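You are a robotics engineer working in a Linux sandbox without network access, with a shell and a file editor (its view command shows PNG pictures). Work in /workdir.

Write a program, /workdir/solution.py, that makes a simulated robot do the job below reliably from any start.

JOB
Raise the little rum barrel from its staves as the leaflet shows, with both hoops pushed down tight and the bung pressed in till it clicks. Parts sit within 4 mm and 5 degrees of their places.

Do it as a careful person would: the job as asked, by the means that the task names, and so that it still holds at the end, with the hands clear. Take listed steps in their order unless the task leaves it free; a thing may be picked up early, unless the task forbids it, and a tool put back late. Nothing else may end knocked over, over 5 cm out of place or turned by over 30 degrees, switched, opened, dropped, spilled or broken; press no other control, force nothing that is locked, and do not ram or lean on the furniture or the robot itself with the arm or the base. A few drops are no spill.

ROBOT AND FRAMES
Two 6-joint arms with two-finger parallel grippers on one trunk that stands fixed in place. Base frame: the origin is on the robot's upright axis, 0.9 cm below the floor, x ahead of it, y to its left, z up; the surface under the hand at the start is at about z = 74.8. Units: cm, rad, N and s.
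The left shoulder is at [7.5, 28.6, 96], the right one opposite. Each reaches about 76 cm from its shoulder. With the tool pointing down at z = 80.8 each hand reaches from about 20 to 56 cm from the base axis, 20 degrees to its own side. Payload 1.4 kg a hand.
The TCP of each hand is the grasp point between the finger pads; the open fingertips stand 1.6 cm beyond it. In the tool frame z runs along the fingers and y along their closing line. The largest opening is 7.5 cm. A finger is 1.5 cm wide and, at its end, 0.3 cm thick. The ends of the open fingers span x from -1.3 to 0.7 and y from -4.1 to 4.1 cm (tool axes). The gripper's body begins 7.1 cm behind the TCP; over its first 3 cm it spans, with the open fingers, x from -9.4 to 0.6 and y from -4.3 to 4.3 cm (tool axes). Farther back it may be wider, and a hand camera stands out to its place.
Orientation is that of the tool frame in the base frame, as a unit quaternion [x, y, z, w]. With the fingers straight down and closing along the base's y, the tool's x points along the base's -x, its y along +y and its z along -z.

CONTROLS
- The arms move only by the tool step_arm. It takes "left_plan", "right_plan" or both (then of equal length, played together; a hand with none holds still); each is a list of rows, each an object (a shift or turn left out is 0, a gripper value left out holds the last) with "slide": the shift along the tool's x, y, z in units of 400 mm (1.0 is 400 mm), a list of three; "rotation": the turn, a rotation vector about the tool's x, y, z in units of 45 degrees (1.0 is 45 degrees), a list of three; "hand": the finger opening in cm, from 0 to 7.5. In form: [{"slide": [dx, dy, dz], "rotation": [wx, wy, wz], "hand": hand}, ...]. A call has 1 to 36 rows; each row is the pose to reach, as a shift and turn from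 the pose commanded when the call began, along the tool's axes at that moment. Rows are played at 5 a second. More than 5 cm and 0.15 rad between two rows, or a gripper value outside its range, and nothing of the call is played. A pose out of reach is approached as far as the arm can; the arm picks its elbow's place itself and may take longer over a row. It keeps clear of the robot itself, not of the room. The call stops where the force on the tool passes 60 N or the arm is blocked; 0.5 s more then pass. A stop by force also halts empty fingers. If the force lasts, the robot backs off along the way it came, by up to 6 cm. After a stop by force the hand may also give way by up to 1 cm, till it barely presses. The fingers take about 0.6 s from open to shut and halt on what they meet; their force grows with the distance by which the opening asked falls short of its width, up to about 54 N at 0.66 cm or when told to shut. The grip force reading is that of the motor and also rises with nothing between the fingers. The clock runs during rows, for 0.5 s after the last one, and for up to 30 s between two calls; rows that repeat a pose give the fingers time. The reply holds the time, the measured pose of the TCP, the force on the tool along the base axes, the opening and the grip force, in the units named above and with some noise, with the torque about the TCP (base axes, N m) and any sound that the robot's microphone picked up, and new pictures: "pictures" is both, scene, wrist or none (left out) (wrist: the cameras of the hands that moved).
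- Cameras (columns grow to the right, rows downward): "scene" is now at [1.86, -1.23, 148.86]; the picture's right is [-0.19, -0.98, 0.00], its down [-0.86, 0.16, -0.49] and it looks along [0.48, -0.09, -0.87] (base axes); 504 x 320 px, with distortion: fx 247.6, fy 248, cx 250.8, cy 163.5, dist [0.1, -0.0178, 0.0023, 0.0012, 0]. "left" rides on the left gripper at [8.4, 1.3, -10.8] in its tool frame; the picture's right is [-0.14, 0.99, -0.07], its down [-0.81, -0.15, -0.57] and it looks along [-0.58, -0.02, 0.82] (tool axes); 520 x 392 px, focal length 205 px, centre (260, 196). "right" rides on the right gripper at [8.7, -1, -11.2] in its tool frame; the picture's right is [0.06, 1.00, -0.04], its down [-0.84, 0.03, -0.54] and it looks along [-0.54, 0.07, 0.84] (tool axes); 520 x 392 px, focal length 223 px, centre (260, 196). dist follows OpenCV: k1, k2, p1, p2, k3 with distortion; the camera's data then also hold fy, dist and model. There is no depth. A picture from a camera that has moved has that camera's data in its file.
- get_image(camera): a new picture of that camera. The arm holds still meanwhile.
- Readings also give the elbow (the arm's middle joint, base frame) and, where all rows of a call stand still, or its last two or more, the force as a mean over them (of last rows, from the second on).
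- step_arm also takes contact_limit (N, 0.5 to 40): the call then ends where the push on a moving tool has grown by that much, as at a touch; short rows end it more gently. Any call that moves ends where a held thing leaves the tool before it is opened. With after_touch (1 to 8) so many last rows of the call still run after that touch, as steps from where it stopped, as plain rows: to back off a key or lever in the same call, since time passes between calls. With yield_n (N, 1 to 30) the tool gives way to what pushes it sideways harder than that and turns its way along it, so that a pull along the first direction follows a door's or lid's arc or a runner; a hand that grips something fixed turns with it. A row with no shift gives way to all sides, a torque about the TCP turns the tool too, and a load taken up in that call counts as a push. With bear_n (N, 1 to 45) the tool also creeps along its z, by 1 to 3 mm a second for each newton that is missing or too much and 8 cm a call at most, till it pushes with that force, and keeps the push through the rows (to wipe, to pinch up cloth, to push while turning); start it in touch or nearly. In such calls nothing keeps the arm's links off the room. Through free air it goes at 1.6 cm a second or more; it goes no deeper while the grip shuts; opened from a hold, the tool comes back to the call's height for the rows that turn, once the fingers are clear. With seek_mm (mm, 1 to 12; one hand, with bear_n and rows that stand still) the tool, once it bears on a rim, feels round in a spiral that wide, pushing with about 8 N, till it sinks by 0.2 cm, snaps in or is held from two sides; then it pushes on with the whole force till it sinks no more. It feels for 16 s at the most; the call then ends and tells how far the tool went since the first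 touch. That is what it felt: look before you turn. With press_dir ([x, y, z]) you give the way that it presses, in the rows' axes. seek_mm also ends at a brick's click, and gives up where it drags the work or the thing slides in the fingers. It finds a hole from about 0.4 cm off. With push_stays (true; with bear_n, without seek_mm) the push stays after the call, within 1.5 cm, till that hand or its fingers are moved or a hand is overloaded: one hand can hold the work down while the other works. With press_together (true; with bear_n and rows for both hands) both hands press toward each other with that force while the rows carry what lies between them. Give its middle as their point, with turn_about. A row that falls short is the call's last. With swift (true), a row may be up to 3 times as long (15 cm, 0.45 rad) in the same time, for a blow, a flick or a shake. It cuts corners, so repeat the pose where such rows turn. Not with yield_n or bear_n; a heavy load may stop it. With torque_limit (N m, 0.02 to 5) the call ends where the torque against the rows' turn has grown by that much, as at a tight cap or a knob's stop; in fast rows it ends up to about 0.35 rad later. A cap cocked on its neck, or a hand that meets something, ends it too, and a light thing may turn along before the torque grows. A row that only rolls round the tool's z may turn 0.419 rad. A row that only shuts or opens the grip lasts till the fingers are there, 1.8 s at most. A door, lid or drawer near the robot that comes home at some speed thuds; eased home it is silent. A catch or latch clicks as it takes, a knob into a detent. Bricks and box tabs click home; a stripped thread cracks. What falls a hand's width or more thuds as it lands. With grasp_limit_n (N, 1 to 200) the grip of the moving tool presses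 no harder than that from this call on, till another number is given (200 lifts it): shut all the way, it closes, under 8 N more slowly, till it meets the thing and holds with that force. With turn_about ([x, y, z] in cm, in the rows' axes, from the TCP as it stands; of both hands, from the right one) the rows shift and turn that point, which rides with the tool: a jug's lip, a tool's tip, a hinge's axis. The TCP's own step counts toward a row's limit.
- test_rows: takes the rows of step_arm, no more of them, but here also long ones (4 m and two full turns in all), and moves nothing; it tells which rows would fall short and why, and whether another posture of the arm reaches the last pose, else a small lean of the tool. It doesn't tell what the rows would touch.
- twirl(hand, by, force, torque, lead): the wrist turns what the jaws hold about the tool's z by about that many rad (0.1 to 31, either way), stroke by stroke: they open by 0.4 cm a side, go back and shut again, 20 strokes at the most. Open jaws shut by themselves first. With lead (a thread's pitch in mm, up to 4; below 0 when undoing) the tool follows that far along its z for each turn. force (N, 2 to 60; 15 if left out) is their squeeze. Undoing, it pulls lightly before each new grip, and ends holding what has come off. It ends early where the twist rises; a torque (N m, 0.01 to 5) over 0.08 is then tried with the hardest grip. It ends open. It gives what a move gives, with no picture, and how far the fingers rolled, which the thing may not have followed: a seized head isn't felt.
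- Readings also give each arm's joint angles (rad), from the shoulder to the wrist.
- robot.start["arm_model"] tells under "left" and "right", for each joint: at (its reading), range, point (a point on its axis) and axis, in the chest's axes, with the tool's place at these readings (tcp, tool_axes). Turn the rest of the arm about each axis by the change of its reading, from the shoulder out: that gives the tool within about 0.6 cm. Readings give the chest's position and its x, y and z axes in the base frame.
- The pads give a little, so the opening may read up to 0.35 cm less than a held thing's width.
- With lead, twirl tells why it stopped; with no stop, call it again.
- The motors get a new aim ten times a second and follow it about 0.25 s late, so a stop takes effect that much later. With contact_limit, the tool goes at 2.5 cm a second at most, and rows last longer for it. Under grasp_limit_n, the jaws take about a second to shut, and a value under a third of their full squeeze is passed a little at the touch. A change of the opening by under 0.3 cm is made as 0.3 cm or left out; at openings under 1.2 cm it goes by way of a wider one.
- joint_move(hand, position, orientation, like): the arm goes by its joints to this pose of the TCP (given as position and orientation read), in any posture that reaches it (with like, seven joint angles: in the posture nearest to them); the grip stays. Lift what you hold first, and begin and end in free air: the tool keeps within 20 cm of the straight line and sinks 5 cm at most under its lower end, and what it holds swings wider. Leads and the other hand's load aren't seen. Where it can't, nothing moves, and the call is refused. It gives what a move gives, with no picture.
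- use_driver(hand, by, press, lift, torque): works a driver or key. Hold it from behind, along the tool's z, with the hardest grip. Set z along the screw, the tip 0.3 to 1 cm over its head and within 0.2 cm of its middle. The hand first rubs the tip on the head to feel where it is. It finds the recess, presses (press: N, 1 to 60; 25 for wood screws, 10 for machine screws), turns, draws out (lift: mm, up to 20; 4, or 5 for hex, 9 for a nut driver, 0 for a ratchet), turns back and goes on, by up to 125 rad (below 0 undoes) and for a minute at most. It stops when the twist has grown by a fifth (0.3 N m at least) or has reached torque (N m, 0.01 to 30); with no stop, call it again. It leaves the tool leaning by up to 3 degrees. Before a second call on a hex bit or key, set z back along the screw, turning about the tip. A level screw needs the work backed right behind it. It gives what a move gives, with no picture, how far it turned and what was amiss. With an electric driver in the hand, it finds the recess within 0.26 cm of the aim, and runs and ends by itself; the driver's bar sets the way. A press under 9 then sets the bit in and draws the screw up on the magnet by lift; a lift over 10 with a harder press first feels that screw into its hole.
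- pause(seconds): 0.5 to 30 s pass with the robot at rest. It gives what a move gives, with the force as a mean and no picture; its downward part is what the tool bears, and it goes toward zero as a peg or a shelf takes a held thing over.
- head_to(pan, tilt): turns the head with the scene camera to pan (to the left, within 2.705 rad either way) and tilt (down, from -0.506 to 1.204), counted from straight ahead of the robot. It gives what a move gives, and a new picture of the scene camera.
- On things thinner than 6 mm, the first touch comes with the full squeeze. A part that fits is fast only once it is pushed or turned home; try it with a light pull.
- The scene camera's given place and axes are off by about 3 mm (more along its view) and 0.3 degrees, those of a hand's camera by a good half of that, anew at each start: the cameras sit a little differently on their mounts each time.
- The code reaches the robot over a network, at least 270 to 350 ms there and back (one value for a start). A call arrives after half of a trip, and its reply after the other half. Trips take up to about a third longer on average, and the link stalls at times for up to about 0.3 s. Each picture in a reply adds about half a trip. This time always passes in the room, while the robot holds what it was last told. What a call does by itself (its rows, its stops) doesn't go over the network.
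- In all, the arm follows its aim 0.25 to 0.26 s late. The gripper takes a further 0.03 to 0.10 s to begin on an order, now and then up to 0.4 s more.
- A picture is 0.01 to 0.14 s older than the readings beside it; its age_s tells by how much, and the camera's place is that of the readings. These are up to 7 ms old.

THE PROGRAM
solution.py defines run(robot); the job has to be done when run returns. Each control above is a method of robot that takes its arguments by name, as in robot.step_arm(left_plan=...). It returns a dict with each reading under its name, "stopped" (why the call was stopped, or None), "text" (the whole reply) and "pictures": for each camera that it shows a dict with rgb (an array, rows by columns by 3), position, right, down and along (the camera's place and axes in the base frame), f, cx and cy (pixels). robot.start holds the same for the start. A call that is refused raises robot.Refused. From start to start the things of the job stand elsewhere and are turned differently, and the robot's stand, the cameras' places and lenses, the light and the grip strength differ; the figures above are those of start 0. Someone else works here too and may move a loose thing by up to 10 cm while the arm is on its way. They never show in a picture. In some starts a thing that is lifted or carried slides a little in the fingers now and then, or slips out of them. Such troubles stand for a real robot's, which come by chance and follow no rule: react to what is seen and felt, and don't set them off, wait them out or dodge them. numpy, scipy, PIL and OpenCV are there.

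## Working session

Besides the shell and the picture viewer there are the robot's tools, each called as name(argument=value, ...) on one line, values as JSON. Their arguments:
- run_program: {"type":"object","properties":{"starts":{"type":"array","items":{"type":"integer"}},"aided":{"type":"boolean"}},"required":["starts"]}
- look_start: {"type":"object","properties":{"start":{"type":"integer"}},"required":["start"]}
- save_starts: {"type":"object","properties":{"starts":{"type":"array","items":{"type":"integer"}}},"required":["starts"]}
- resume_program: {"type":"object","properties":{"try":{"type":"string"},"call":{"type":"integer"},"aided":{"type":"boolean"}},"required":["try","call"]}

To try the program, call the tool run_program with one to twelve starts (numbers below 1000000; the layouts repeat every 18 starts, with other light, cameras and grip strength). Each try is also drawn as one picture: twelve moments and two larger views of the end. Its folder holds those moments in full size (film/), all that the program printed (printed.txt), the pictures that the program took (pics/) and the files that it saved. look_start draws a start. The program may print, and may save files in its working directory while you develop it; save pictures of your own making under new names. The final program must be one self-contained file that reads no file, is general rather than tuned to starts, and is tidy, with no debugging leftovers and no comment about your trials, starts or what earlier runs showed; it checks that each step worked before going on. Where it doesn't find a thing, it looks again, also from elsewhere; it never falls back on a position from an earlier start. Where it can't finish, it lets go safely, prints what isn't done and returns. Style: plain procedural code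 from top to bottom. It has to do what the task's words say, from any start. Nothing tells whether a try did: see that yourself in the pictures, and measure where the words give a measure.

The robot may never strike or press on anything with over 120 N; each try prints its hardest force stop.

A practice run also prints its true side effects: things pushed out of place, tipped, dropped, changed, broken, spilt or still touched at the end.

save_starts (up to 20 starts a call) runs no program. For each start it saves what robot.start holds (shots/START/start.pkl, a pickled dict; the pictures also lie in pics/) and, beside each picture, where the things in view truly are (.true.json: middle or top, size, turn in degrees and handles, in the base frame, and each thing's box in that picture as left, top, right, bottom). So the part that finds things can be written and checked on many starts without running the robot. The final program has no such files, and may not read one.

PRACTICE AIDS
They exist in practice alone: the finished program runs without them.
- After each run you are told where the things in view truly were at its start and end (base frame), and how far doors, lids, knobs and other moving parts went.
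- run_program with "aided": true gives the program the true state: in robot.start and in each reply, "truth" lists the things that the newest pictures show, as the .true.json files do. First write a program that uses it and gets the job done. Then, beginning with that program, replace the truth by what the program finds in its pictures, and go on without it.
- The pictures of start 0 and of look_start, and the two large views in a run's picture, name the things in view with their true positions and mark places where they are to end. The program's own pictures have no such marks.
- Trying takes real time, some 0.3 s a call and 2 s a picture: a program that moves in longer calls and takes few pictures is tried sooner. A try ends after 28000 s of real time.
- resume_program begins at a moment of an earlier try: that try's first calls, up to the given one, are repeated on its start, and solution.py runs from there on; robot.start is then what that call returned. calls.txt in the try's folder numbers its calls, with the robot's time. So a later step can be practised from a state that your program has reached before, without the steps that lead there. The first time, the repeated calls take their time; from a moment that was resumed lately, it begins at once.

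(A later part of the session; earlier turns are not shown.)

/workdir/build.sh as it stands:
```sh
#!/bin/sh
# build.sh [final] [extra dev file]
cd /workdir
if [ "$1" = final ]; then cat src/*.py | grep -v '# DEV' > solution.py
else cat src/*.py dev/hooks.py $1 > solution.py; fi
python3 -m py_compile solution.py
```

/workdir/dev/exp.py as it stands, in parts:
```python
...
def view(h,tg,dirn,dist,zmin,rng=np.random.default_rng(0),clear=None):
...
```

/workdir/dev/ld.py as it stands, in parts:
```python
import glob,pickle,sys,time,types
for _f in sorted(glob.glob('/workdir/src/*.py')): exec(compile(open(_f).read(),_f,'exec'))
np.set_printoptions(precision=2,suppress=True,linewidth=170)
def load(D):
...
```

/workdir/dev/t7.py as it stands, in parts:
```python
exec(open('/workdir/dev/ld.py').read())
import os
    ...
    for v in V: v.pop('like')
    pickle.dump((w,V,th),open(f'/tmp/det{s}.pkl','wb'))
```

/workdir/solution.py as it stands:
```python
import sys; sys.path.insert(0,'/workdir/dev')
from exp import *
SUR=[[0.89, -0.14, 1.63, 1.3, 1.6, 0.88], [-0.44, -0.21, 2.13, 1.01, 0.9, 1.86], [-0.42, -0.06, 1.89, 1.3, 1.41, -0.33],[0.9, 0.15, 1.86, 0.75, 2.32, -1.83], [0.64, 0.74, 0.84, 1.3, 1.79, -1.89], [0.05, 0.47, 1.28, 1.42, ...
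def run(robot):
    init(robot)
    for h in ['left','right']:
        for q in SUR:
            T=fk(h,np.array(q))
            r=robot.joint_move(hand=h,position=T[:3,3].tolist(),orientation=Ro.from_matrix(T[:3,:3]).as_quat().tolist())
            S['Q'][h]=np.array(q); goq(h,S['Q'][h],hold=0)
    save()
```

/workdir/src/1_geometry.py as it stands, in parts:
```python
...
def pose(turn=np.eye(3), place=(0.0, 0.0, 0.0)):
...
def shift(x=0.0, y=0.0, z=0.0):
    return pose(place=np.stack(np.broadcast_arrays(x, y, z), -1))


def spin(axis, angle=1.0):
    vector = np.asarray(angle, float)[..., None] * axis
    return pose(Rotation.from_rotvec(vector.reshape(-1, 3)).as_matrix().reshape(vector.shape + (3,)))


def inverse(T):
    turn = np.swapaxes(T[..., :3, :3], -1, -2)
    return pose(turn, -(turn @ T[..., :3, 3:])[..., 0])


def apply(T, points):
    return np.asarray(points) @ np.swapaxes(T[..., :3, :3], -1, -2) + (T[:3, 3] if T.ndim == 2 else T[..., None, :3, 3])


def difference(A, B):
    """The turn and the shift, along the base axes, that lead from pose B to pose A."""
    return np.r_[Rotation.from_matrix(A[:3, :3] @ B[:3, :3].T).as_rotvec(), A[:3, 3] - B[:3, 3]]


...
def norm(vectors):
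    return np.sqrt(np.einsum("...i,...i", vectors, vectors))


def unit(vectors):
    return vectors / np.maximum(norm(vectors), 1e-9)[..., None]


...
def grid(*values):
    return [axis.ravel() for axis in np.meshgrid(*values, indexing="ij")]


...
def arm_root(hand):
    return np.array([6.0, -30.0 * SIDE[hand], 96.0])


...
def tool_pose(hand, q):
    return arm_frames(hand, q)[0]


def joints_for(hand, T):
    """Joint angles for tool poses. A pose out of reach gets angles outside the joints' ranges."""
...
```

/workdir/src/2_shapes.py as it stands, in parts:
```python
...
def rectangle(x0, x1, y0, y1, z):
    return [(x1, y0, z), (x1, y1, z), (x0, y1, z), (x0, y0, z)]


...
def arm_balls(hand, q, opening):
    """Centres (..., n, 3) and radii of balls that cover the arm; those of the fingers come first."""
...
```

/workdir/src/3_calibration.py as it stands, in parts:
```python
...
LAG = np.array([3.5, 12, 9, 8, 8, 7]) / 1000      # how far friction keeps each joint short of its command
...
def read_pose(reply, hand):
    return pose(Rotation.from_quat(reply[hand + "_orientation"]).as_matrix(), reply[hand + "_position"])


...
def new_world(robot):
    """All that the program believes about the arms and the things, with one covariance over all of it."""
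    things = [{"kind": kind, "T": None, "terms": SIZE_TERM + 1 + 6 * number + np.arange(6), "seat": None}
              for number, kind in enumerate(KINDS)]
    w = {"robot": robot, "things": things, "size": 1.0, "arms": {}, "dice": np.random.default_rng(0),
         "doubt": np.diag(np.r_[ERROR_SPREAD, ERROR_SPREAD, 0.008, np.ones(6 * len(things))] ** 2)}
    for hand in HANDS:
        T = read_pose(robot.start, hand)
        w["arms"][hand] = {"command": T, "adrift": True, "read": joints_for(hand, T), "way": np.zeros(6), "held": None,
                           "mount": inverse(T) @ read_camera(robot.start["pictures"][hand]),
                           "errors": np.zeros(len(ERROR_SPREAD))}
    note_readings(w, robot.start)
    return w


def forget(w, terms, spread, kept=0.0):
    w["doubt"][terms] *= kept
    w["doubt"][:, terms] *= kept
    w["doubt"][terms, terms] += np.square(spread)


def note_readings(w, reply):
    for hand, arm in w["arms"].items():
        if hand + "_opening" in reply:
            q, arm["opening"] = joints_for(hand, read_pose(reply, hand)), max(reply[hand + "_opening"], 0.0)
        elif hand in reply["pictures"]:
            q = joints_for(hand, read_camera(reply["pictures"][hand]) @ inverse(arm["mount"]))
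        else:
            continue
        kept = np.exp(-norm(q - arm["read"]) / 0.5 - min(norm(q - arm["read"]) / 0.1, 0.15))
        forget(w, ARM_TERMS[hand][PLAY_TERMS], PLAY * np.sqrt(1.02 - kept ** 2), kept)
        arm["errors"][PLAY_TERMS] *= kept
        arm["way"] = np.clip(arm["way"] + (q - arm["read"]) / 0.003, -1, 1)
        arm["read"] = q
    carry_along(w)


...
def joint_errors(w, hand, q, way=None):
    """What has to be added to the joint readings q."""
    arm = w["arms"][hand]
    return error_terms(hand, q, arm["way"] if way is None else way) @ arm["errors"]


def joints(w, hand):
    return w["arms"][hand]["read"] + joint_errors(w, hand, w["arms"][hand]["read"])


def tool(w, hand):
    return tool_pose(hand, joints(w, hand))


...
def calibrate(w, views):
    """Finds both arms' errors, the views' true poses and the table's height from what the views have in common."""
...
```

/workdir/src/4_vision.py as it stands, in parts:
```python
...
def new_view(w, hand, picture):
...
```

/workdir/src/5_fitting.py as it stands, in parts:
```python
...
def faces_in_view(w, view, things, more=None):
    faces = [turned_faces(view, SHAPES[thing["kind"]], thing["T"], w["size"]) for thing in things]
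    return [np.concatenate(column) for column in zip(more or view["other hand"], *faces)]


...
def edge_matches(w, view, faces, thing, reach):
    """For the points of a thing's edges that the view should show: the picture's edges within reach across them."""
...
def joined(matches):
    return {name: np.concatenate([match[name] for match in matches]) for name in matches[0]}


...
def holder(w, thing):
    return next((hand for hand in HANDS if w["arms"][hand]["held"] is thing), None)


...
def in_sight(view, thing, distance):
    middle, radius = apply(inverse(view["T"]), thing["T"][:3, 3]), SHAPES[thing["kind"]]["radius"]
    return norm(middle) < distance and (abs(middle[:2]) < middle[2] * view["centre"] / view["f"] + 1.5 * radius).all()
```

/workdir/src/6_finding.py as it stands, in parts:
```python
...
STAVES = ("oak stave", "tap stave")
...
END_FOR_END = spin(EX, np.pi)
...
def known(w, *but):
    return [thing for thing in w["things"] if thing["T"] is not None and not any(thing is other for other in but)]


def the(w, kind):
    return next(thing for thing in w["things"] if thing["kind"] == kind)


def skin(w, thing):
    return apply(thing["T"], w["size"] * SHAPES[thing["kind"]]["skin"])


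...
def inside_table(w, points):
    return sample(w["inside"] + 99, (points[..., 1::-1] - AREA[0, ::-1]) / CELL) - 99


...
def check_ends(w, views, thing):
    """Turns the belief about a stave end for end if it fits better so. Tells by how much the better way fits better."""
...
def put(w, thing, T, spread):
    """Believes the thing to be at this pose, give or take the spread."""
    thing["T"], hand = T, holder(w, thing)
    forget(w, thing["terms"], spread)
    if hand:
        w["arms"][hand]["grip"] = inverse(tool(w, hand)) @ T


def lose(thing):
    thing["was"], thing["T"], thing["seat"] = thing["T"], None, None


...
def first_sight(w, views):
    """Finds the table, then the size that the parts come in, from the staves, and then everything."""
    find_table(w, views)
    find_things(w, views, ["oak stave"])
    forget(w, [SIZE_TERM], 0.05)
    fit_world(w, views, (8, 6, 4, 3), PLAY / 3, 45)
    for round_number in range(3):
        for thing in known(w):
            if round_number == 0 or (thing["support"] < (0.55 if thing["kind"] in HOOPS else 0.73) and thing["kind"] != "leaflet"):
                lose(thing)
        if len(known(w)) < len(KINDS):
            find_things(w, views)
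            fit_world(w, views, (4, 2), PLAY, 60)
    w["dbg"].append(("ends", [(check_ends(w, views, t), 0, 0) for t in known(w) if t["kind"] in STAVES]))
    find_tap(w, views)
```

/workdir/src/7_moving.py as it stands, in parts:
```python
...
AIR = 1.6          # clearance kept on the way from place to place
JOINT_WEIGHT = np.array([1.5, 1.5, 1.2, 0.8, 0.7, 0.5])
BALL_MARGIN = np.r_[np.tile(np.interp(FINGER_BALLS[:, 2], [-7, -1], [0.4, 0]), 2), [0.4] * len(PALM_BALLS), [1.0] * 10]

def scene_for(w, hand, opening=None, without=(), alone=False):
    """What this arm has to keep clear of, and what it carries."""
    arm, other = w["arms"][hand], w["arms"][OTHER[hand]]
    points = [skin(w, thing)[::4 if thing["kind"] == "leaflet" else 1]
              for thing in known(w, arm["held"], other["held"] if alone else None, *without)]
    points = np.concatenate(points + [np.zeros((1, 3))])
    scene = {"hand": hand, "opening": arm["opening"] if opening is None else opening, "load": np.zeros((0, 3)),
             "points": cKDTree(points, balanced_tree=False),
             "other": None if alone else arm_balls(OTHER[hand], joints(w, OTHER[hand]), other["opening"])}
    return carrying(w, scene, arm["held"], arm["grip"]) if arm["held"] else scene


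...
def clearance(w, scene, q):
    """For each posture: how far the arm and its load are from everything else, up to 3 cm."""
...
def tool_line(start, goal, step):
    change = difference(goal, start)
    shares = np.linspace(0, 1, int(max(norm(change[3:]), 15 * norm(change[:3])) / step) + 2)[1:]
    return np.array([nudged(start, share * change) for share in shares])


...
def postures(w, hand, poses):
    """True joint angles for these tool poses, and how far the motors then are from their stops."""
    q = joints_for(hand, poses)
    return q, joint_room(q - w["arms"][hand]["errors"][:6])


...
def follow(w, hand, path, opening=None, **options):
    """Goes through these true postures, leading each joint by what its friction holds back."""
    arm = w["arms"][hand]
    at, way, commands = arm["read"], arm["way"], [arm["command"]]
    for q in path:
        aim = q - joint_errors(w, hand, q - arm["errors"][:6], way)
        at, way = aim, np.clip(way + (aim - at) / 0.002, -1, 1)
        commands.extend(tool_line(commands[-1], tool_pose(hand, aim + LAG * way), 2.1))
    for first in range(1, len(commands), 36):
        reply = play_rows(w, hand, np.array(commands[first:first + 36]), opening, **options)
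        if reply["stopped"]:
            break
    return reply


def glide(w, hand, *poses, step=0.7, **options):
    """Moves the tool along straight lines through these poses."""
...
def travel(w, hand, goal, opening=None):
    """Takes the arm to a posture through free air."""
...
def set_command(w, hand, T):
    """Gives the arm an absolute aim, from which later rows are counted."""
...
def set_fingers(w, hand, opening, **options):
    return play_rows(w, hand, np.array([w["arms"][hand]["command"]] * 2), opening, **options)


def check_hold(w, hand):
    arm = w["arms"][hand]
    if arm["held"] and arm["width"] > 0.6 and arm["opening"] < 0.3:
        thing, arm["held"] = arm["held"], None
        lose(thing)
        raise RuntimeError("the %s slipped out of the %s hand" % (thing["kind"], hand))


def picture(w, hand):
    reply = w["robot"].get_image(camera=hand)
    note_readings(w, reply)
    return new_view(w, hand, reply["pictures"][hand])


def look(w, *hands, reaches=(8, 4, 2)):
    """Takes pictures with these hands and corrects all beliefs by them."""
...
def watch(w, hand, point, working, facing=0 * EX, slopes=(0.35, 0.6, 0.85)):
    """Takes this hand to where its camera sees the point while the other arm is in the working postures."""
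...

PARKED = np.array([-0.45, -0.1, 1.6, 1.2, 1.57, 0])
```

View /workdir/pics/m.png

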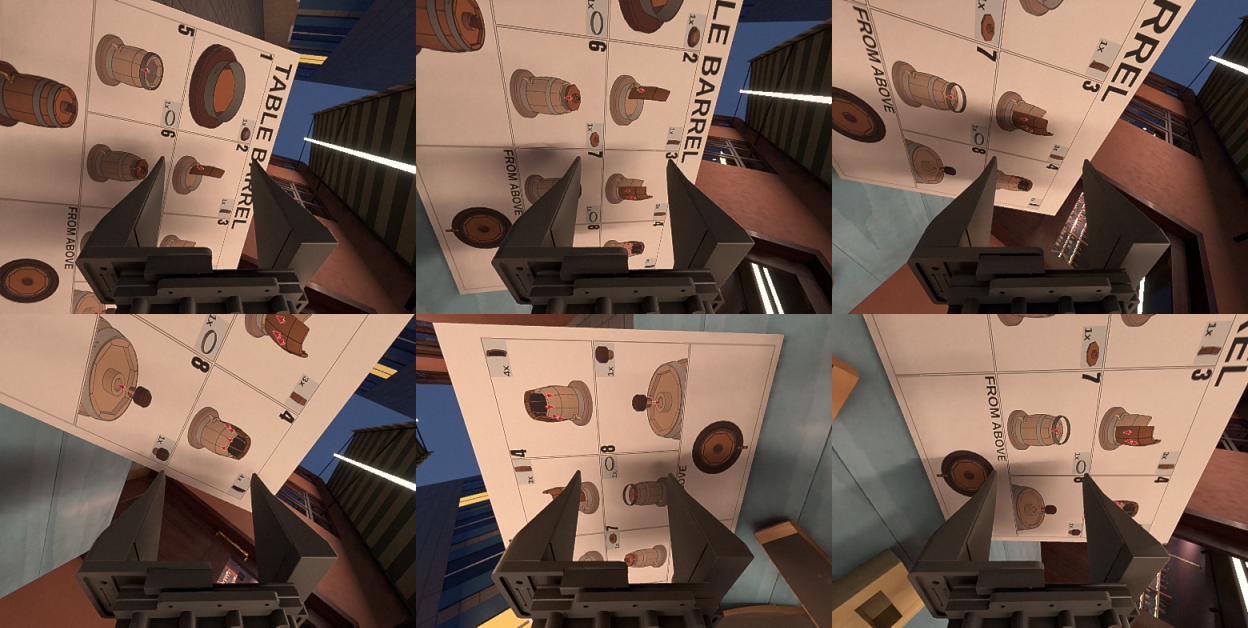

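```bash
cd /workdir && python3 - <<'E'
import re
p='src/6_finding.py'; s=open(p).read()
s=s.replace('''    w["dbg"].append(("ends", [(check_ends(w, views, t), 0, 0) for t in known(w) if t["kind"] in STAVES]))
''','''    for thing in known(w):
        if thing["kind"] in STAVES:
            check_ends(w, views, thing)
''')
open(p,'w').write(s)
p='src/7_moving.py'; s=open(p).read()
s=s.replace('''    points = [skin(w, thing)[::4 if thing["kind"] == "leaflet" else 1]
              for thing in known(w, arm["held"], other["held"] if alone else None, *without)]
''','''    points = [hull(w, thing)[::4 if thing["kind"] == "leaflet" else 1]
              for thing in known(w, arm["held"], other["held"] if alone else None, *without)]
''')
s=s.replace('''def scene_for(w, hand''','''def hull(w, thing):
    shape = SHAPES[thing["kind"]]
    return apply(thing["T"], w["size"] * np.r_[shape["skin"], shape["edge"][shape["crease"]]])


def scene_for(w, hand''')
s=s.replace('''    at, way, commands = arm["read"], arm["way"], [arm["command"]]
    for q in path:
        aim = q - joint_errors(w, hand, q - arm["errors"][:6], way)
        at, way = aim, np.clip(way + (aim - at) / 0.002, -1, 1)
        commands.extend(tool_line(commands[-1], tool_pose(hand, aim + LAG * way), 2.1))
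''','''    at, way, commands = arm["read"], arm["way"], [arm["command"]]
    extra = np.clip(joints_for(hand, arm["command"]) - at - LAG * arm["pull"], -LAG, LAG)
    for q in path:
        aim = q - joint_errors(w, hand, q - joint_errors(w, hand, at, way), way)
        way, arm["pull"] = np.clip(way + (aim - at) / 0.003, -1, 1), np.clip(arm["pull"] + (aim - at) / 0.001, -1, 1)
        at, extra = aim, extra * np.exp(-norm(aim - at) / 0.5)
        commands.extend(tool_line(commands[-1], tool_pose(hand, aim + LAG * arm["pull"] + extra), 2.1))
    arm["aim"] = at  # DEV
''')
s=s.replace('''

PARKED = np.array([-0.45, -0.1, 1.6, 1.2, 1.57, 0])
''','')
s=s.replace('''JOINT_WEIGHT = ''','''PARKED = np.array([-0.45, -0.1, 1.6, 1.2, 1.57, 0])
JOINT_WEIGHT = ''',1)
open(p,'w').write(s)
p='src/3_calibration.py'; s=open(p).read()
s=s.replace('''"way": np.zeros(6), "held": None,
                           "mount"''','''"way": np.zeros(6), "pull": np.zeros(6),
                           "held": None, "mount"''')
open(p,'w').write(s)
E
cat > src/8_taking.py <<'E'


# ---------------------------------------------------------------- taking things and passing them on

FINGER_SLANT = 0.28       # between the tool's z and the middle line of a finger
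STAND_OFF = 4.5


def grip_family(spots, frames, slants, depths, widths, costs, final):
    """Grips that meet a thing at these spots, close along the frames' y and come along their z, slanted about y."""
    spot, flip, slant, depth = grid(np.arange(len(spots)), [0, np.pi], slants, depths)
    T = (shift(*np.transpose(spots)) @ frames)[spot] @ spin(EZ, flip) @ spin(EY, -slant) @ shift(0.3 * depth, 0, depth - FINGERTIP)
    return {"T": T, "width": np.broadcast_to(widths, len(spots))[spot], "final": np.full(len(T), final),
            "cost": np.broadcast_to(costs, len(spots))[spot] + 0.8 * (slant - 0.2) ** 2 + 0.4 / depth ** 2}


def stave_grips(size):
    """By the edges, or by the faces from a side, from the lower end or from the upper end."""
    def radii(z):
        return [np.interp(z, STAVE_SECTIONS[:, 0], column) for column in STAVE_SECTIONS.T[1:]]

    z, roll, way = grid([-5.0, -4.0, -3.0, -1.5, 0, 1.5, 4.0, 5.0], [-0.2, 0, 0.2], [1, -1])
    outside = radii(z)[1]
    families = [grip_family(size * np.c_[outside * np.cos(EIGHTH / 2) - STAVE_RADIUS, 0 * z, z],
                            spin(EZ, roll) @ spin(EY, way * np.pi / 2), [-0.6, -0.3, 0, 0.25, 0.5, 0.75, 1.0], [0.42, 0.55, 0.7, 0.9, 1.4],
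                            2 * size * outside * np.sin(EIGHTH / 2), 0.01 * (z + 2) ** 2 + 2.5 * abs(roll), False)]
    z, roll, way = grid([-5.2, -3.5, -1.8, 0, 1.4, 3.7], [-0.2, 0, 0.2], [1, -1])
    inside, outside = radii(z)
    families.append(grip_family(size * np.c_[(inside + outside) / 2 - STAVE_RADIUS, 0 * z, z],
                                spin(EY, -0.04 * z) @ spin(EZ, roll) @ spin(EX, way * np.pi / 2) @ spin(EZ, np.pi / 2),
                                [-0.4, -0.1, 0.2, 0.5, 0.8], [0.8, 1.4], size * (outside - inside), 0.01 * (z + 2) ** 2 + 3 * abs(roll), False))
    for z, lean, way, depth in ((-6.3, 0.17, 0, 1.1), (6.27, -0.21, np.pi, 1.0)):
        inside, outside = radii(z)
        families.append(grip_family(size * np.array([[(inside + outside) / 2 - STAVE_RADIUS, 0, z]]),
                                    spin(EY, lean) @ spin(EX, way) @ spin(EZ, np.pi / 2), np.arange(-0.2, 0.9, 0.12), [depth],
                                    size * (outside - inside), 0, z > 0))
    return joined(families)


def grips_for(w, kind):
    """Poses of the tool on a thing, with its width there. With the final ones it can be set in its place."""
    if kind in STAVES:
        return stave_grips(w["size"])
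    around = spin(EZ, np.arange(24) * np.pi / 12)
    if kind in ("head", "bung"):
        height, width = (1.75, 3.12) if kind == "head" else (2.3, 2.52)
        return grip_family(w["size"] * height * around[:, :3, 2], around @ END_FOR_END, [0, 0.28, 0.5, 0.75], [0.7], w["size"] * width, 0, True)
    lower, upper, height = HOOPS.get(kind, (5.28, 6.29, BAND_HEIGHT))
    return grip_family(w["size"] * apply(around, [[0, upper - 0.08, height]])[:, 0],
                       around @ spin(EX, np.pi + np.arctan2(lower - upper, height)), [0, 0.28, 0.5, 0.75],
                       [0.55 * min(height, 3) * w["size"]], 0.3, 0, True)


def strain(room):
    return np.where(room > 0.03, 0.06 / np.maximum(room, 0.03), np.inf)


def reach_costs(w, hand, poses, *more):
    """How awkward these tool poses are for this arm, each together with the further ones, and its postures in them."""
    q, room = postures(w, hand, poses)
    for other in more:
        near, other_room = postures(w, hand, other)
        room = np.where(abs(near - q).max(-1) < 0.7, np.minimum(room, other_room), 0)
    return strain(room), q


def with_air(w, scene, q, costs, least, count=400):
    """Adds to the lowest of these costs for a lack of air around the postures; the others are given up."""
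    best = np.argsort(costs)[:count]
    best, result = best[np.isfinite(costs[best])], np.full(len(costs), np.inf)
    if len(best):
        air = clearance(w, scene, q[best])
        result[best] = np.where(air > least, costs[best] + 0.1 / (air - least + 0.15).clip(0.1), np.inf)
    return result


def taking_costs(w, hand, thing, grips):
    """For each grip: how awkward it is to take the thing so from where it lies, and the opening for it."""
    poses = thing["T"] @ grips["T"]
    costs, q = reach_costs(w, hand, poses, poses @ shift(0, 0, -STAND_OFF), shift(-1, 0, 3) @ poses)
    costs += grips["cost"] + np.where(apply(poses, [[0, 0, FINGERTIP]])[:, 0, 2] > w["table"], 0, np.inf)
    best, openings = np.full(len(costs), np.inf), np.zeros(len(costs))
    for family in (grips["width"] > 4, grips["width"] <= 4):
        for gap, extra in ((2.0, 0), (1.0, 0.7)) if family.any() else ():
            opening = min(grips["width"][family].max() + gap, 7.5)
            scene = scene_for(w, hand, opening, alone=True)
            tried = with_air(w, scene, q, np.where(family, costs + extra, np.inf), 0.08, 700)
            for back in (1.5, STAND_OFF):
                tried = with_air(w, scene, postures(w, hand, poses @ shift(0, 0, -back))[0], tried, 0.15, 150)
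            openings, best = np.where(tried < best, opening, openings), np.minimum(tried, best)
    return best, openings


def placing_costs(w, hand, thing, grips, places):
    """For each grip and each of these poses of the thing: how awkward it is to set it down there from above."""
    poses = (places @ grips["T"][:, None]).reshape(-1, 4, 4)
    costs, q = reach_costs(w, hand, poses, shift(0, 0, 4.5) @ poses, poses @ shift(0, 0, -3.5))
    costs += np.repeat(np.where(grips["final"], grips["cost"], np.inf), len(places))
    scene = scene_for(w, hand, grips["width"][grips["final"]].max() + 0.6, [thing], alone=True) | {"load": np.zeros((0, 3))}
    return with_air(w, scene, q, costs, -0.1).reshape(-1, len(places))


def steer(w, hand, thing, place, eyes, within, tries=4):
    """Brings the tool, or what it holds, to a pose in the thing's frame, as seen by these hands. Gives the last miss."""
    arm = w["arms"][hand]
    for _ in range(tries):
        glide(w, hand, thing["T"] @ place @ (inverse(arm["grip"]) if arm["held"] else pose()))
        check_hold(w, hand)
        look(w, *eyes)
        now = arm["held"]["T"] if arm["held"] else tool(w, hand)
        marks = w["size"] * LEADING_POINTS[arm["held"]["kind"]] if arm["held"] else FINGERTIP * np.array([EZ])
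        miss = norm(apply(now, marks) - apply(thing["T"] @ place, marks)).max()
        say("  steer", hand, "miss", miss, apply(inverse(thing["T"] @ place) @ now, marks).mean(0) - marks.mean(0), np.degrees(difference(inverse(thing["T"] @ place) @ now, pose())[:3]))  # DEV
        if miss < within:
            break
    return miss


SQUARE = np.array(rectangle(-1, 1, -1, 1, 0))
LEADING_POINTS = {kind: SQUARE * [0.5, 1.8, 0] + [-1.1, 0, -STAVE_END] if kind in STAVES else 0.6 * SHAPES[kind]["radius"] * SQUARE
                  for kind in SHAPES}


def confirm(w, thing):
    """Gives up the belief about a thing that the last look didn't bear out."""
    if thing["shown"] < 10 or thing["support"] < 0.45:
        if not holder(w, thing):
            lose(thing)
        raise RuntimeError("the %s is not where it was thought to be" % thing["kind"])


def close_on(w, hand, thing, grips, number):
    """Shuts the fingers on a thing, and checks its width between them."""
    arm = w["arms"][hand]
    before = arm["opening"]
    set_fingers(w, hand, 0)
    if not -0.55 < arm["opening"] - grips["width"][number] < 0.4:
        set_fingers(w, hand, before)
        glide(w, hand, tool(w, hand) @ shift(0, 0, -STAND_OFF))
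        raise RuntimeError("the %s hand missed its grip on the %s" % (hand, thing["kind"]))
    giver = holder(w, thing)
    if giver:
        w["arms"][giver]["held"] = None
    arm.update(held=thing, width=grips["width"][number], final=grips["final"][number])
    off_centre = (inverse(tool(w, hand)) @ thing["T"] @ grips["T"][number])[1, 3]
    put(w, thing, shift(*-off_centre * tool(w, hand)[:3, 1]) @ thing["T"], [0.06] * 3 + [0.3] * 3)


def take(w, hand, thing, grips, number, opening):
    """Takes a thing from where it lies, and lifts it clear."""
    grip = grips["T"][number]
    park(w, OTHER[hand])
    travel(w, hand, postures(w, hand, thing["T"] @ grip @ shift(0, 0, -STAND_OFF))[0], opening)
    forget(w, thing["terms"], [0.03] * 3 + [0.2] * 3, 1.0)
    look(w, hand, reaches=(12, 7, 4, 2))
    confirm(w, thing)
    steer(w, hand, thing, grip @ shift(0, 0, -2), [hand], 0.3, 2)
    confirm(w, thing)
    steer(w, hand, thing, grip, [hand], 0.15, 2)
    close_on(w, hand, thing, grips, number)
    lift(w, hand, 5)
    look(w, hand, reaches=(14, 8, 4, 2))
    confirm(w, thing)


def lift(w, hand, height):
    """Raises the tool, and draws it in where the arm is too short for that."""
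    start = tool(w, hand)
    inward = unit((arm_root(hand) - start[:3, 3]) * [1, 1, 0])
    poses = shift(*np.transpose(height * (EZ + np.arange(0, 1, 0.1)[:, None] * inward))) @ start
    glide(w, hand, poses[np.minimum(postures(w, hand, poses)[1], 0.02).argmax()])
    check_hold(w, hand)


def park(w, hand):
    if norm(joints(w, hand) - PARKED) > 0.3:
        travel(w, hand, PARKED)


def plan_meeting(w, giver, grips, costs):
    """The giver's posture for passing on what it holds, and the grip in which the other hand takes it."""
    arm, taker = w["arms"][giver], OTHER[giver]
    thing, count = arm["held"], 6000
    own = inverse(arm["grip"])
    centres, radii = arm_balls(giver, joints(w, giver), min(arm["width"] + 2, 7.5))
    centres, radii, tool_balls = centres[:-10], radii[:-10], apply(inverse(tool(w, giver)), arm_balls(giver, joints(w, giver), 5)[0][:-10])
    centres = apply(inverse(thing["T"]), centres)
    numbers = np.argsort(costs)[:600]
    apart = np.array([(cdist(apply(T, tool_balls), centres) - radii - radii[:, None]).min() for T in grips["T"][numbers]])
    ranks = np.where(apart > 0.8, costs[numbers] + 1.5 / apart.clip(0.5, 4), np.inf)
    chosen = np.argsort(ranks + w["dice"].uniform(0, 0.5, len(ranks)))[:20]
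    poses = pose(Rotation.random(count, random_state=w["dice"]).as_matrix(),
                 w["dice"].uniform([26, -20, w["table"] + 10], [48, 20, w["table"] + 32], (count, 3)))
    giving, q = reach_costs(w, giver, poses @ own, poses @ own @ shift(0, 0, -STAND_OFF))
    giving += 0.03 * (poses[:, 2, 3] - w["table"]) + 0.1 * (18 - norm((poses[:, :3, 3] - the(w, "foot")["T"][:3, 3])[:, :2])).clip(0)
    giving += 0.1 * (12 - inside_table(w, poses[:, :3, 3])).clip(0)
    usable = np.isfinite(giving)
    poses, q, giving = poses[usable], q[usable], giving[usable]
    tools = poses @ grips["T"][numbers[chosen], None]
    taking, meeting = reach_costs(w, taker, tools, tools @ shift(0, 0, -STAND_OFF - 1))
    total = taking + giving + ranks[chosen, None]
    giver_scene, taker_scene = scene_for(w, giver, alone=True), scene_for(w, taker, 7.5, alone=True)
    for index in np.argsort(total, None)[:400]:
        k, n = np.unravel_index(index, total.shape)
        if not np.isfinite(total[k, n]):
            break
        giver_q = np.array([q[n], joints_for(giver, poses[n] @ own @ shift(0, 0, -STAND_OFF))])
        taker_q = np.array([meeting[k, n], joints_for(taker, tools[k, n] @ shift(0, 0, -STAND_OFF - 1))])
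        (a, sizes), (b, _) = arm_balls(giver, giver_q, 4), arm_balls(taker, taker_q, 4)
        gaps = norm(a[:, None, :, None] - b[None, :, None]) - sizes - sizes[:, None]
        if (min(gaps[..., -10:].min(), gaps[..., -10:, :].min()) > 3 and clearance(w, giver_scene, giver_q).min() > 2.5
                and clearance(w, taker_scene, taker_q).min() > 2.5):
            return q[n], numbers[chosen[k]]
    return None


def pass_on(w, giver, posture, grips, number):
    """Passes what one hand holds to the other."""
    taker, thing, grip = OTHER[giver], w["arms"][giver]["held"], grips["T"][number]
    park(w, taker)
    travel(w, giver, posture)
    look(w, giver, reaches=(14, 8, 4, 2))
    travel(w, taker, joints_for(taker, thing["T"] @ grip @ shift(0, 0, -STAND_OFF - 1)), min(grips["width"][number] + 2.2, 7.5))
    look(w, *HANDS, reaches=(14, 8, 4, 2))
    confirm(w, thing)
    steer(w, taker, thing, grip @ shift(0, 0, -3), HANDS, 0.4, 2)
    steer(w, taker, thing, grip, HANDS, 0.15, 3)
    close_on(w, taker, thing, grips, number)
    set_fingers(w, giver, w["arms"][giver]["width"] + 2)
    glide(w, giver, tool(w, giver) @ shift(0, 0, -STAND_OFF))
    check_hold(w, taker)
    look(w, *HANDS, reaches=(14, 8, 4, 2))
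    confirm(w, thing)


def present_grip(w, hand):
    arm = w["arms"][hand]
    return {"T": inverse(arm["grip"])[None], "width": np.array([arm["width"]]), "final": np.array([True]), "cost": np.zeros(1)}


def burden(w, thing):
    """The things that lie on this one."""
    own = skin(w, thing)
    plan, found = cKDTree(own[:, :2]), []
    for other in known(w, thing, the(w, "leaflet")):
        points = skin(w, other)
        gap, below = plan.query(points[:, :2], distance_upper_bound=0.25)
        rise = points[gap < 1, 2] - own[below[gap < 1], 2]
        if len(rise) > 10 and rise.mean() > 0.5 and not other["kind"].endswith("block"):
            found.append(other)
    return found


def fetch(w, things, places):
    """Gets the handiest of these like things into a hand that can set it at one of the places. Gives hand and place."""
    grips = grips_for(w, things[0]["kind"])
    placing = {hand: placing_costs(w, hand, things[0], grips, places).min(1) for hand in HANDS}
    say("placing", [placing[hand].min() for hand in HANDS])  # DEV
    if not any(holder(w, thing) for thing in things):
        options = []
        for thing in things:
            for hand in HANDS:
                costs, openings = taking_costs(w, hand, thing, grips)
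                onward = placing[hand]
                if thing["kind"] in STAVES:
                    in_the_way = grips["T"][:, 2, 3] - 5 * grips["T"][:, 2, 2] > 2
                    onward = np.minimum(onward, np.minimum(placing[OTHER[hand]].min() + 1 + 3 * in_the_way, onward.min() + 2.5))
                costs += onward + 9 * len(burden(w, thing))
                options.append((costs.min(), hand, thing, costs.argmin(), openings[costs.argmin()]))
        cost, hand, thing, number, opening = min(options, key=lambda option: option[0])
        say("take", thing["kind"], thing["T"][:3, 3], hand, "costs", np.array([o[0] for o in options]), "grip", grips["T"][number][:3, 3], grips["T"][number][:3, 2], opening)  # DEV
        if not np.isfinite(cost):
            raise RuntimeError("no hand can take the %s" % thing["kind"])
        take(w, hand, thing, grips, number, opening)
    thing = next(thing for thing in things if holder(w, thing))
    for _ in range(4):
        hand = holder(w, thing)
        snap(w, "held")  # DEV
        costs = placing_costs(w, hand, thing, present_grip(w, hand), places)[0]
        if w["arms"][hand]["final"] and np.isfinite(costs.min()):
            return hand, costs.argmin()
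        meeting = (plan_meeting(w, hand, grips, placing[OTHER[hand]])
                   or plan_meeting(w, hand, grips, grips["cost"] + 0.3 * (grips["T"][:, 2, 3] - 5 * grips["T"][:, 2, 2]).clip(-1)))
        if not meeting:
            break
        say("pass", hand, meeting[0], grips["T"][meeting[1]][:3, 3], grips["T"][meeting[1]][:3, 2])  # DEV
        pass_on(w, hand, meeting[0], grips, meeting[1])
    raise RuntimeError("no hand can bring the %s to its place" % thing["kind"])
E
cat > src/9_job.py <<'E'


# ---------------------------------------------------------------- the job

SURVEY = np.array([[0.89, -0.14, 1.63, 1.3, 1.6, 0.88], [-0.44, -0.21, 2.13, 1.01, 0.9, 1.86], [-0.42, -0.06, 1.89, 1.3, 1.41, -0.33],
                   [0.9, 0.15, 1.86, 0.75, 2.32, -1.83], [0.64, 0.74, 0.84, 1.3, 1.79, -1.89], [0.05, 0.47, 1.28, 1.42, 1.98, -1.83],
                   [-0.31, 0.28, 1.4, 1.13, 1.53, -1.88], [-0.47, -0.24, 1.88, 0.93, 1.57, -1.68]])


def get_bearings(w):
    views = []
    for hand in HANDS:
        set_command(w, hand, tool_pose(hand, PARKED))
    for hand in HANDS:
        for q in [*SURVEY, PARKED]:
            if set_command(w, hand, tool_pose(hand, q)):
                views.append(picture(w, hand))
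    calibrate(w, views)
    first_sight(w, views)
    dev_look(w, views[3:5])  # DEV


def stave_seat(w, slot, height=0.0, out=0.0, lean=0.0, aside=0.0):
    """In the foot's frame: a stave in its slot, or with its lower end so far from there."""
    heel = w["size"] * np.array([-1.1, 0, -STAVE_END])
    return (spin(EZ, slot * EIGHTH) @ shift(w["size"] * STAVE_RADIUS + heel[0] + out, aside, w["size"] * GROOVE_HEIGHT + height)
            @ spin(EY, lean) @ shift(*-heel))


def let_go(w, hand, gap=0.6, back=4.0):
    arm = w["arms"][hand]
    thing, arm["held"] = arm["held"], None
    set_fingers(w, hand, max(arm["width"], arm["opening"]) + gap)
    put(w, thing, thing["T"], [0.04] * 3 + [0.3] * 3)
    glide(w, hand, tool(w, hand) @ shift(0, 0, -back))


def raise_stave(w, kind, slot):
    foot = the(w, "foot")
    loose = [thing for thing in known(w) if thing["kind"] == kind and thing["seat"] is None]
    hand, _ = fetch(w, loose, foot["T"] @ stave_seat(w, slot)[None])
    arm = w["arms"][hand]
    thing = arm["held"]
    working = joints_for(hand, foot["T"] @ np.array([stave_seat(w, slot, 4.5, 2.0), stave_seat(w, slot)]) @ inverse(arm["grip"]))
    park(w, OTHER[hand])
    travel(w, hand, working[0])
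    heel = foot["T"] @ stave_seat(w, slot) @ shift(0, 0, -3)
    watch(w, OTHER[hand], heel[:3, 3], working, heel[:3, 0])
    look(w, *HANDS, reaches=(12, 7, 4, 2))
    confirm(w, foot)
    confirm(w, thing)
    snap(w, "insert")  # DEV
    steer(w, hand, foot, stave_seat(w, slot, 3.6, 1.0, 0.04), HANDS, 0.2)
    steer(w, hand, foot, stave_seat(w, slot, 3.3, 0.25, 0.04), HANDS, 0.12)
    steer(w, hand, foot, stave_seat(w, slot, 1.7, 0.2, 0.03), HANDS, 0.1)
    steer(w, hand, foot, stave_seat(w, slot, 0.7, 0.1, 0.02), HANDS, 0.15, 2)
    steer(w, hand, foot, stave_seat(w, slot, -0.2, 0.0, 0.01), HANDS, 0.3, 2)
    let_go(w, hand)
    look(w, *HANDS)
    say("seated", difference(inverse(foot["T"] @ stave_seat(w, slot)) @ thing["T"], pose()) * [57, 57, 57, 1, 1, 1])  # DEV
    confirm(w, thing)
    thing["seat"] = slot
    park(w, hand)
E
cat > dev/hooks.py <<'E'


# ---- development hooks
import pickle, time, sys, traceback, glob
DEV = dict(n=0, t0=time.time(), log=None, truth=[], clock=0)
np.set_printoptions(precision=2, suppress=True, linewidth=200)
def say(*a):
    if DEV['log'] is None: DEV['log'] = open('log.txt', 'w', buffering=1) if DEV.get('live') else sys.stdout
    print(DEV['n'], *[('%.2f' % x if isinstance(x, (float, np.floating)) else np.array(x) if isinstance(x, list) and x and isinstance(x[0], (float, np.floating)) else x) for x in a], file=DEV['log'])
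class Counting:
    def __init__(self, robot): self._r = robot
    def __getattr__(self, k):
        v = getattr(self._r, k)
        if k in ('start', 'Refused'): return v
        def call(**kw):
            DEV['n'] += 1
            r = v(**kw)
            DEV['clock'] = r.get('clock', DEV['clock'])
            if r.get('pictures') and r.get('truth'): DEV['truth'] = r['truth']
            return r
        return call
def dev_reply(w, hand, reply):
    arm = w['arms'][hand]
    extra = [l for l in reply['text'].split('\n') if l.strip() and not l.startswith(('left_', 'right_', 'chest', 'head', 'clock'))]
    extra = [l for l in extra if 'played' not in l or reply['stopped']]
    err = 1000 * (arm['read'] - arm['aim']) if 'aim' in arm else np.zeros(6)
    say('     .', hand[0], tool(w, hand)[:3, 3], 'op', arm['opening'], 'F', np.round(reply[hand + '_wrist_force']).astype(int), 'e', np.round(err).astype(int), *extra)
def dev_overlay(w, view, sc=2):
    things = [t for t in known(w) if t['kind'] != 'leaflet' and in_sight(view, t, 60)]
    im = cv2.resize(view['rgb'][..., ::-1], None, fx=sc, fy=sc, interpolation=cv2.INTER_CUBIC); F = faces_in_view(w, view, things)
    for t in things:
        m = edge_matches(w, view, F, t, 2)
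        if m:
            ok = (m['quality'] * (abs(m['offset']) < 1)).max(1) > .15
            for p, o in zip(m['spots'], ok): cv2.circle(im, tuple(np.round(((p + .5) * sc - .5) * 4).astype(int)), 4, (0, 255, 0) if o else (255, 0, 255), -1, cv2.LINE_8, 2)
    return im
def dev_look(w, views):
    if DEV.get('live'):
        os.makedirs('looks', exist_ok=True)
        pickle.dump(dict(size=w['size'], table=w['table'], things=w['things'], arms=w['arms'], truth=DEV['truth'], doubt=w['doubt'].astype(np.float32),
                         views=[{k: v[k] for k in ('hand', 'f', 'centre', 'T', 'read', 'terms', 'call')} for v in views]), open('looks/%d.pkl' % DEV['n'], 'wb'))
    eye = views[0]['T'][:3, 3]
    near = sorted([t for t in known(w) if t.get('shown', 0) > 20], key=lambda t: norm(t['T'][:3, 3] - eye) - 99 * bool(holder(w, t)) - 10 * (t['kind'] == 'foot'))[:5]
    say('    look', ''.join(v['hand'][0] for v in views), ' '.join('%s%s %d/%d' % ('*' * bool(holder(w, t)), t['kind'][:4], 100 * t['support'], t['shown']) for t in near))
def snap(w, tag):
    say('SNAP', tag, 'real %d s, clock %d, cpu %d, size %.3f' % (time.time() - DEV['t0'], DEV['clock'], time.process_time(), w['size']))
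    if DEV.get('live'): pickle.dump({k: v for k, v in w.items() if k != 'robot'}, open('snap%d.pkl' % DEV['n'], 'wb'))
def dev_world(robot, resume=None):
    DEV['live'] = True
    robot = Counting(robot)
    if resume:
        w = pickle.load(open(glob.glob('/workdir/runs/%s*/snap%d.pkl' % resume)[0], 'rb')); w['robot'] = robot; DEV['n'] = resume[1]
    else: w = new_world(robot)
    w['dbg'] = []
    return w
E
python3 - <<'E'
p='/workdir/src/7_moving.py'; s=open(p).read()
s=s.replace('''    return new_view(w, hand, reply["pictures"][hand])
''','''    return new_view(w, hand, reply["pictures"][hand]) | {"call": DEV["n"]}  # DEV
    return new_view(w, hand, reply["pictures"][hand])
''')
open(p,'w').write(s)
E
cat > dev/r1.py <<'E'
def run(robot):
    w = dev_world(robot)
    try:
        get_bearings(w)
        snap(w, 'found')
        for t in w['things']: say(t['kind'], None if t['T'] is None else t['T'][:3, 3], t.get('support'))
    except Exception:
        say(traceback.format_exc())
E
./build.sh dev/r1.py; python3 - <<'E'
import pickle,glob,numpy as np
for s in range(18):
    st,log=pickle.load(open(glob.glob(f'/workdir/runs/01[01]_start{s}')[0]+'/log.pkl','rb'))
    th={}
    for l in log:
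        for t in l['r'].get('truth',[]): th[t['name']]=t
    print(s,'foot',th['barrel foot']['centre'][:2],th['barrel foot']['yaw'],'tap',th['tap stave']['centre'],th['tap stave']['tilt'])
E
```

```text
0 foot [49.0, -12.4] -20.0 tap [33.8, 2.0, 76.5] 93
1 foot [47.9, -2.4] 85.0 tap [33.4, 28.7, 76.0] 91
2 foot [52.7, 2.7] -92.0 tap [39.2, 1.9, 75.9] 91
3 foot [45.2, 3.3] 6.0 tap [31.6, 22.2, 82.9] 2
4 foot [43.8, 11.3] -67.0 tap [24.6, 26.3, 76.4] 90
5 foot [44.3, -6.2] -107.0 tap [37.2, 26.1, 75.9] 91
6 foot [55.9, -2.9] -146.0 tap [37.1, -0.3, 78.2] 86
7 foot [50.9, -13.5] -105.0 tap [39.3, 11.9, 77.3] 90
8 foot [48.6, 11.8] -74.0 tap [62.1, 29.9, 77.2] 90
9 foot [54.7, 9.7] -175.0 tap [23.5, 33.8, 77.3] 85
10 foot [49.9, -12.1] -97.0 tap [30.3, 3.8, 77.1] 90
11 foot [46.7, -7.2] -100.0 tap [35.2, 11.8, 82.8] 2
12 foot [51.2, -8.7] -99.0 tap [67.7, 13.7, 77.6] 90
13 foot [57.2, -15.6] -168.0 tap [56.9, 14.1, 74.2] 109
14 foot [58.7, -0.7] 107.0 tap [51.5, 21.2, 82.8] 1
15 foot [41.9, -1.6] -103.0 tap [26.6, 26.9, 76.1] 91
16 foot [41.5, 0.1] -100.0 tap [26.1, 12.4, 76.5] 90
17 foot [52.3, -7.1] 5.0 tap [33.7, 23.1, 76.8] 90
```

run_program(starts=[16], aided=true)

```text
start 16: the program ran to its end; ended at 41 s after 38 calls; force stops 0; side effects: none; picture: runs/012_start16/film.png
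truly, at the start (base frame, cm): barrel foot middle [41.5, 0.1, 76.3], turned -100.0 degrees; tap stave middle [26.1, 12.4, 76.5], turned -148.0 degrees; oak stave middle [22.3, 28.3, 74.9], turned -104.0 degrees; oak stave middle [42.3, 17.7, 82.4], turned -66.0 degrees; oak stave middle [55.3, 11.5, 74.9], turned 159.0 degrees; oak stave middle [58.7, -22.8, 74.9], turned 17.0 degrees; oak stave middle [59.9, -5.5, 74.9], turned -15.0 degrees; oak stave middle [45.5, -16.4, 82.4], turned -89.0 degrees; oak stave middle [58.7, -14.5, 76.6], turned -98.0 degrees; wide hoop middle [53.1, -40.0, 74.7], turned -55.0 degrees; small hoop middle [40.3, 36.4, 74.5], turned 64.0 degrees; barrel head middle [23.8, -6.4, 75.0], turned -33.0 degrees; barrel bung middle [26.8, -24.7, 75.2], turned 11.0 degrees; stave block middle [43.5, -16.5, 75.3], turned -88.0 degrees; bung block middle [28.5, -35.8, 74.9], turned -121.0 degrees; stave block middle [40.4, 16.9, 75.3], turned -66.0 degrees
truly, at the end (base frame, cm): barrel foot middle [41.5, 0.1, 76.3], turned -100.0 degrees; tap stave middle [26.1, 12.4, 76.5], turned -148.0 degrees; oak stave middle [22.3, 28.3, 74.9], turned -104.0 degrees; oak stave middle [42.3, 17.7, 82.4], turned -66.0 degrees; oak stave middle [55.3, 11.5, 74.9], turned 159.0 degrees; oak stave middle [58.7, -22.8, 74.9], turned 17.0 degrees; oak stave middle [59.9, -5.5, 74.9], turned -15.0 degrees; oak stave middle [45.5, -16.4, 82.4], turned -89.0 degrees; oak stave middle [58.7, -14.5, 76.6], turned -98.0 degrees; wide hoop middle [53.1, -40.0, 74.7], turned -55.0 degrees; small hoop middle [40.3, 36.4, 74.5], turned 64.0 degrees; barrel head middle [23.8, -6.4, 75.0], turned -33.0 degrees; barrel bung middle [26.8, -24.7, 75.2], turned 11.0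 degrees; bung block middle [28.5, -35.8, 74.9], turned -121.0 degrees; stave block middle [40.4, 16.9, 75.3], turned -66.0 degrees; stave block middle [43.5, -16.5, 75.3], turned -88.0 degrees
```

```bash
cd /workdir && cat runs/012_start16/log.txt; tail -3 runs/012_start16/calls.txt; ls runs/012_start16 runs/012_start16/pics | head -20
```

```text
38     look ll foot 84/3158 oak  70/570 tap  81/523 oak  77/518 oak  82/675
38 SNAP found real 61 s, clock 40, cpu 31, size 0.995
38 foot [40.98 -0.44 73.64] 0.85
38 leaflet [63.52  1.24 73.73] 0.00
38 stave block [ 42.77 -17.19  75.17] 0.85
38 stave block None 0.00
38 head [23.11 -6.69 73.66] 0.95
38 oak stave [59.29 -6.34 74.05] 0.95
38 oak stave [55.   10.86 73.98] 0.82
38 tap stave [26.58 12.65 75.87] 0.82
38 oak stave [ 57.91 -15.19  75.76] 0.86
38 oak stave [ 44.22 -17.1   82.16] 0.77
38 oak stave [ 57.84 -23.73  74.06] 0.92
38 oak stave [41.54 16.99 82.13] 0.71
38 oak stave None 0.00
38 bung block [ 27.47 -36.36  74.75] 0.85
38 wide hoop [ 52.08 -40.92  73.42] 0.77
38 small hoop [40.3  36.13 73.36] 0.67
38 bung [ 25.95 -25.1   73.65] 0.91
36 38.7 s get_image
37 40.5 s joint_move
38 40.9 s get_image
runs/012_start16:
calls.txt
film
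film.png
log.txt
looks
pics
printed.txt
snap38.pkl
solution.py

runs/012_start16/pics:
000_left.json
000_left.png
000_right.json
000_right.png
000_scene.json
000_scene.png
004_left.json
004_left.png
```

```bash
cd /workdir && sed -i "s#^for _f in sorted(glob.glob('/workdir/src/\*.py')):#for _f in sorted(glob.glob('/workdir/src/*.py'))+['/workdir/dev/hooks.py']:#" dev/ld.py && cat > dev/mock.py <<'E'
exec(open('/workdir/dev/ld.py').read())
# kinematic stand-in: the arms go exactly where they are aimed, looks confirm everything
class Mock:
    class Refused(Exception): pass
    def __init__(s,w): s.w=w; s.rows=0; s.calls=0
    def reply(s,h,q,op=None):
        r=dict(stopped=None,text='',pictures={}); s.calls+=1
        for k,a in s.w['arms'].items():
            T=tool_pose(k,q if k==h else a['read']); r[k+'_position']=T[:3,3]; r[k+'_orientation']=Rotation.from_matrix(T[:3,:3]).as_quat()
            r[k+'_opening']=op if k==h and op is not None else a['opening']; r[k+'_wrist_force']=[0,0,0]
        return r
    def step_arm(s,left_plan=None,right_plan=None,**k):
        h='left' if left_plan else 'right'; rows=left_plan or right_plan; s.rows+=len(rows); op=rows[0].get('hand')
        return s.reply(h,s.w['arms'][h].get('aim',s.w['arms'][h]['read']),s.width if op==0 else op)
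    def joint_move(s,hand,position,orientation): return s.reply(hand,joints_for(hand,pose(Rotation.from_quat(orientation).as_matrix(),position)))
def look(w,*hands,**k):
    w['robot'].pics=getattr(w['robot'],'pics',0)+len(hands)
    for t in w['things']: t['shown'],t['support']=100,.9
    return []
_close=close_on
def close_on(w,hand,thing,grips,number):
    w['robot'].width=grips['width'][number]; _close(w,hand,thing,grips,number); w['robot'].width=0
def dev_reply(*a): pass
_say=say
def say(*a):
    if not a[0].startswith((' ','SNAP','seated')) and VERB: _say(*a)
VERB=True
def mock_world(s):
    w,V,th=pickle.load(open(f'/tmp/det{s}.pkl','rb')); w['robot']=Mock(w)
    for h,a in w['arms'].items(): a.update(pull=np.zeros(6),read=PARKED.copy(),command=tool_pose(h,PARKED),adrift=False)
    return w,th
E
cat > dev/m1.py <<'E'
exec(open('/workdir/dev/mock.py').read())
VERB=sys.argv[1]=='v'
for s in map(int,sys.argv[2:]):
    w,th=mock_world(s); t=time.time()
    y=[t['yaw'] for t in th if t['name']=='barrel foot'][0]-90; F=the(w,'foot')['T']
    first=int(round((np.radians(y)-np.arctan2(F[1,0],F[0,0]))/EIGHTH)); out=[]
    for k in range(8):
        try: raise_stave(w,STAVES[k==0],(first+k)%8); out.append('ok')
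        except (RuntimeError,IndexError) as e:
            out.append(str(e))
            for h,a in w['arms'].items():
                if a['held']: a['held']['T']=F@stave_seat(w,first+k); a['held']['seat']=k; a['held']=None
                a.update(read=PARKED.copy(),aim=PARKED.copy(),command=tool_pose(h,PARKED))
    print(s,'%.0fs'%(time.time()-t),w['robot'].calls,w['robot'].rows,out)
E
ls /tmp/det*.pkl | wc -l; python3 dev/m1.py v 16
```

```text
18
0 placing [0.77 0.61]
0 take tap stave [26.55 12.64 75.86] left costs [2.61 4.2 ] grip [-0.08 -0.24  1.  ] [ 0.01  1.   -0.1 ] 3.64
0 pass left [ 0.35  0.08  2.15  0.84  0.43 -1.27] [-1.05  0.51  6.66] [ 0.19 -0.39 -0.9 ]
0 placing [0.62  inf]
0 take oak stave [41.52 16.98 82.09] left costs [  inf  5.19   inf   inf  4.37  2.37   inf   inf   inf 16.15  1.43  6.33] grip [-1.05 -0.51  6.66] [ 0.19  0.39 -0.9 ] 3.64
0 placing [0.6  0.73]
0 take oak stave [ 44.21 -17.09  82.21] right costs [  inf  5.17   inf   inf  4.35  2.35   inf   inf   inf 14.76] grip [-0.11 -0.03 -1.33] [-0.03 -0.88 -0.48] 3.64
0 pass right [0.2  0.26 1.95 1.15 0.88 1.25] [-1.02 -0.6   6.53] [ 0.17  0.6  -0.78]
0 placing [0.67 0.6 ]
0 take oak stave [ 57.89 -15.18  75.79] right costs [  inf  5.25   inf   inf   inf  3.6    inf 14.63] grip [-0.56 -0.07 -3.3 ] [ 0.72  0.15 -0.68] 7.01
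0 pass right [ 0.1   0.42  1.42  1.02  0.72 -1.15] [-0.93 -0.46 -6.65] [0.16 0.28 0.95]
0 pass left [0.54 1.   1.04 0.53 0.82 1.71] [-1.   -0.63  6.46] [ 0.15  0.69 -0.71]
0 placing [0.62 0.6 ]
0 take oak stave [ 57.84 -23.72  74.08] right costs [ inf  inf  inf  inf  inf 4.86] grip [-1.2  -0.17  4.33] [0.86 0.17 0.48] 7.01
0 pass right [ 0.74  0.9   1.21  0.21  0.38 -1.06] [-1.07  0.39  6.77] [ 0.21 -0.16 -0.97]
0 placing [0.59 0.67]
0 take oak stave [54.98 10.88 73.98] left costs [inf inf inf inf] grip [-1.4   0.21 -4.41] [ 0.81 -0.16 -0.56] 0.00
0 placing [0.6  0.56]
0 take oak stave [54.98 10.88 73.98] left costs [inf inf inf inf] grip [-1.4   0.21 -4.41] [ 0.81 -0.16 -0.56] 0.00
0 placing [2.13 0.6 ]
0 take oak stave [54.98 10.88 73.98] left costs [inf inf inf inf] grip [-1.4   0.21 -4.41] [ 0.81 -0.16 -0.56] 0.00
16 15s 121 1290 ['ok', 'ok', 'ok', 'ok', 'ok', 'no hand can take the oak stave', 'no hand can take the oak stave', 'no hand can take the oak stave']
```

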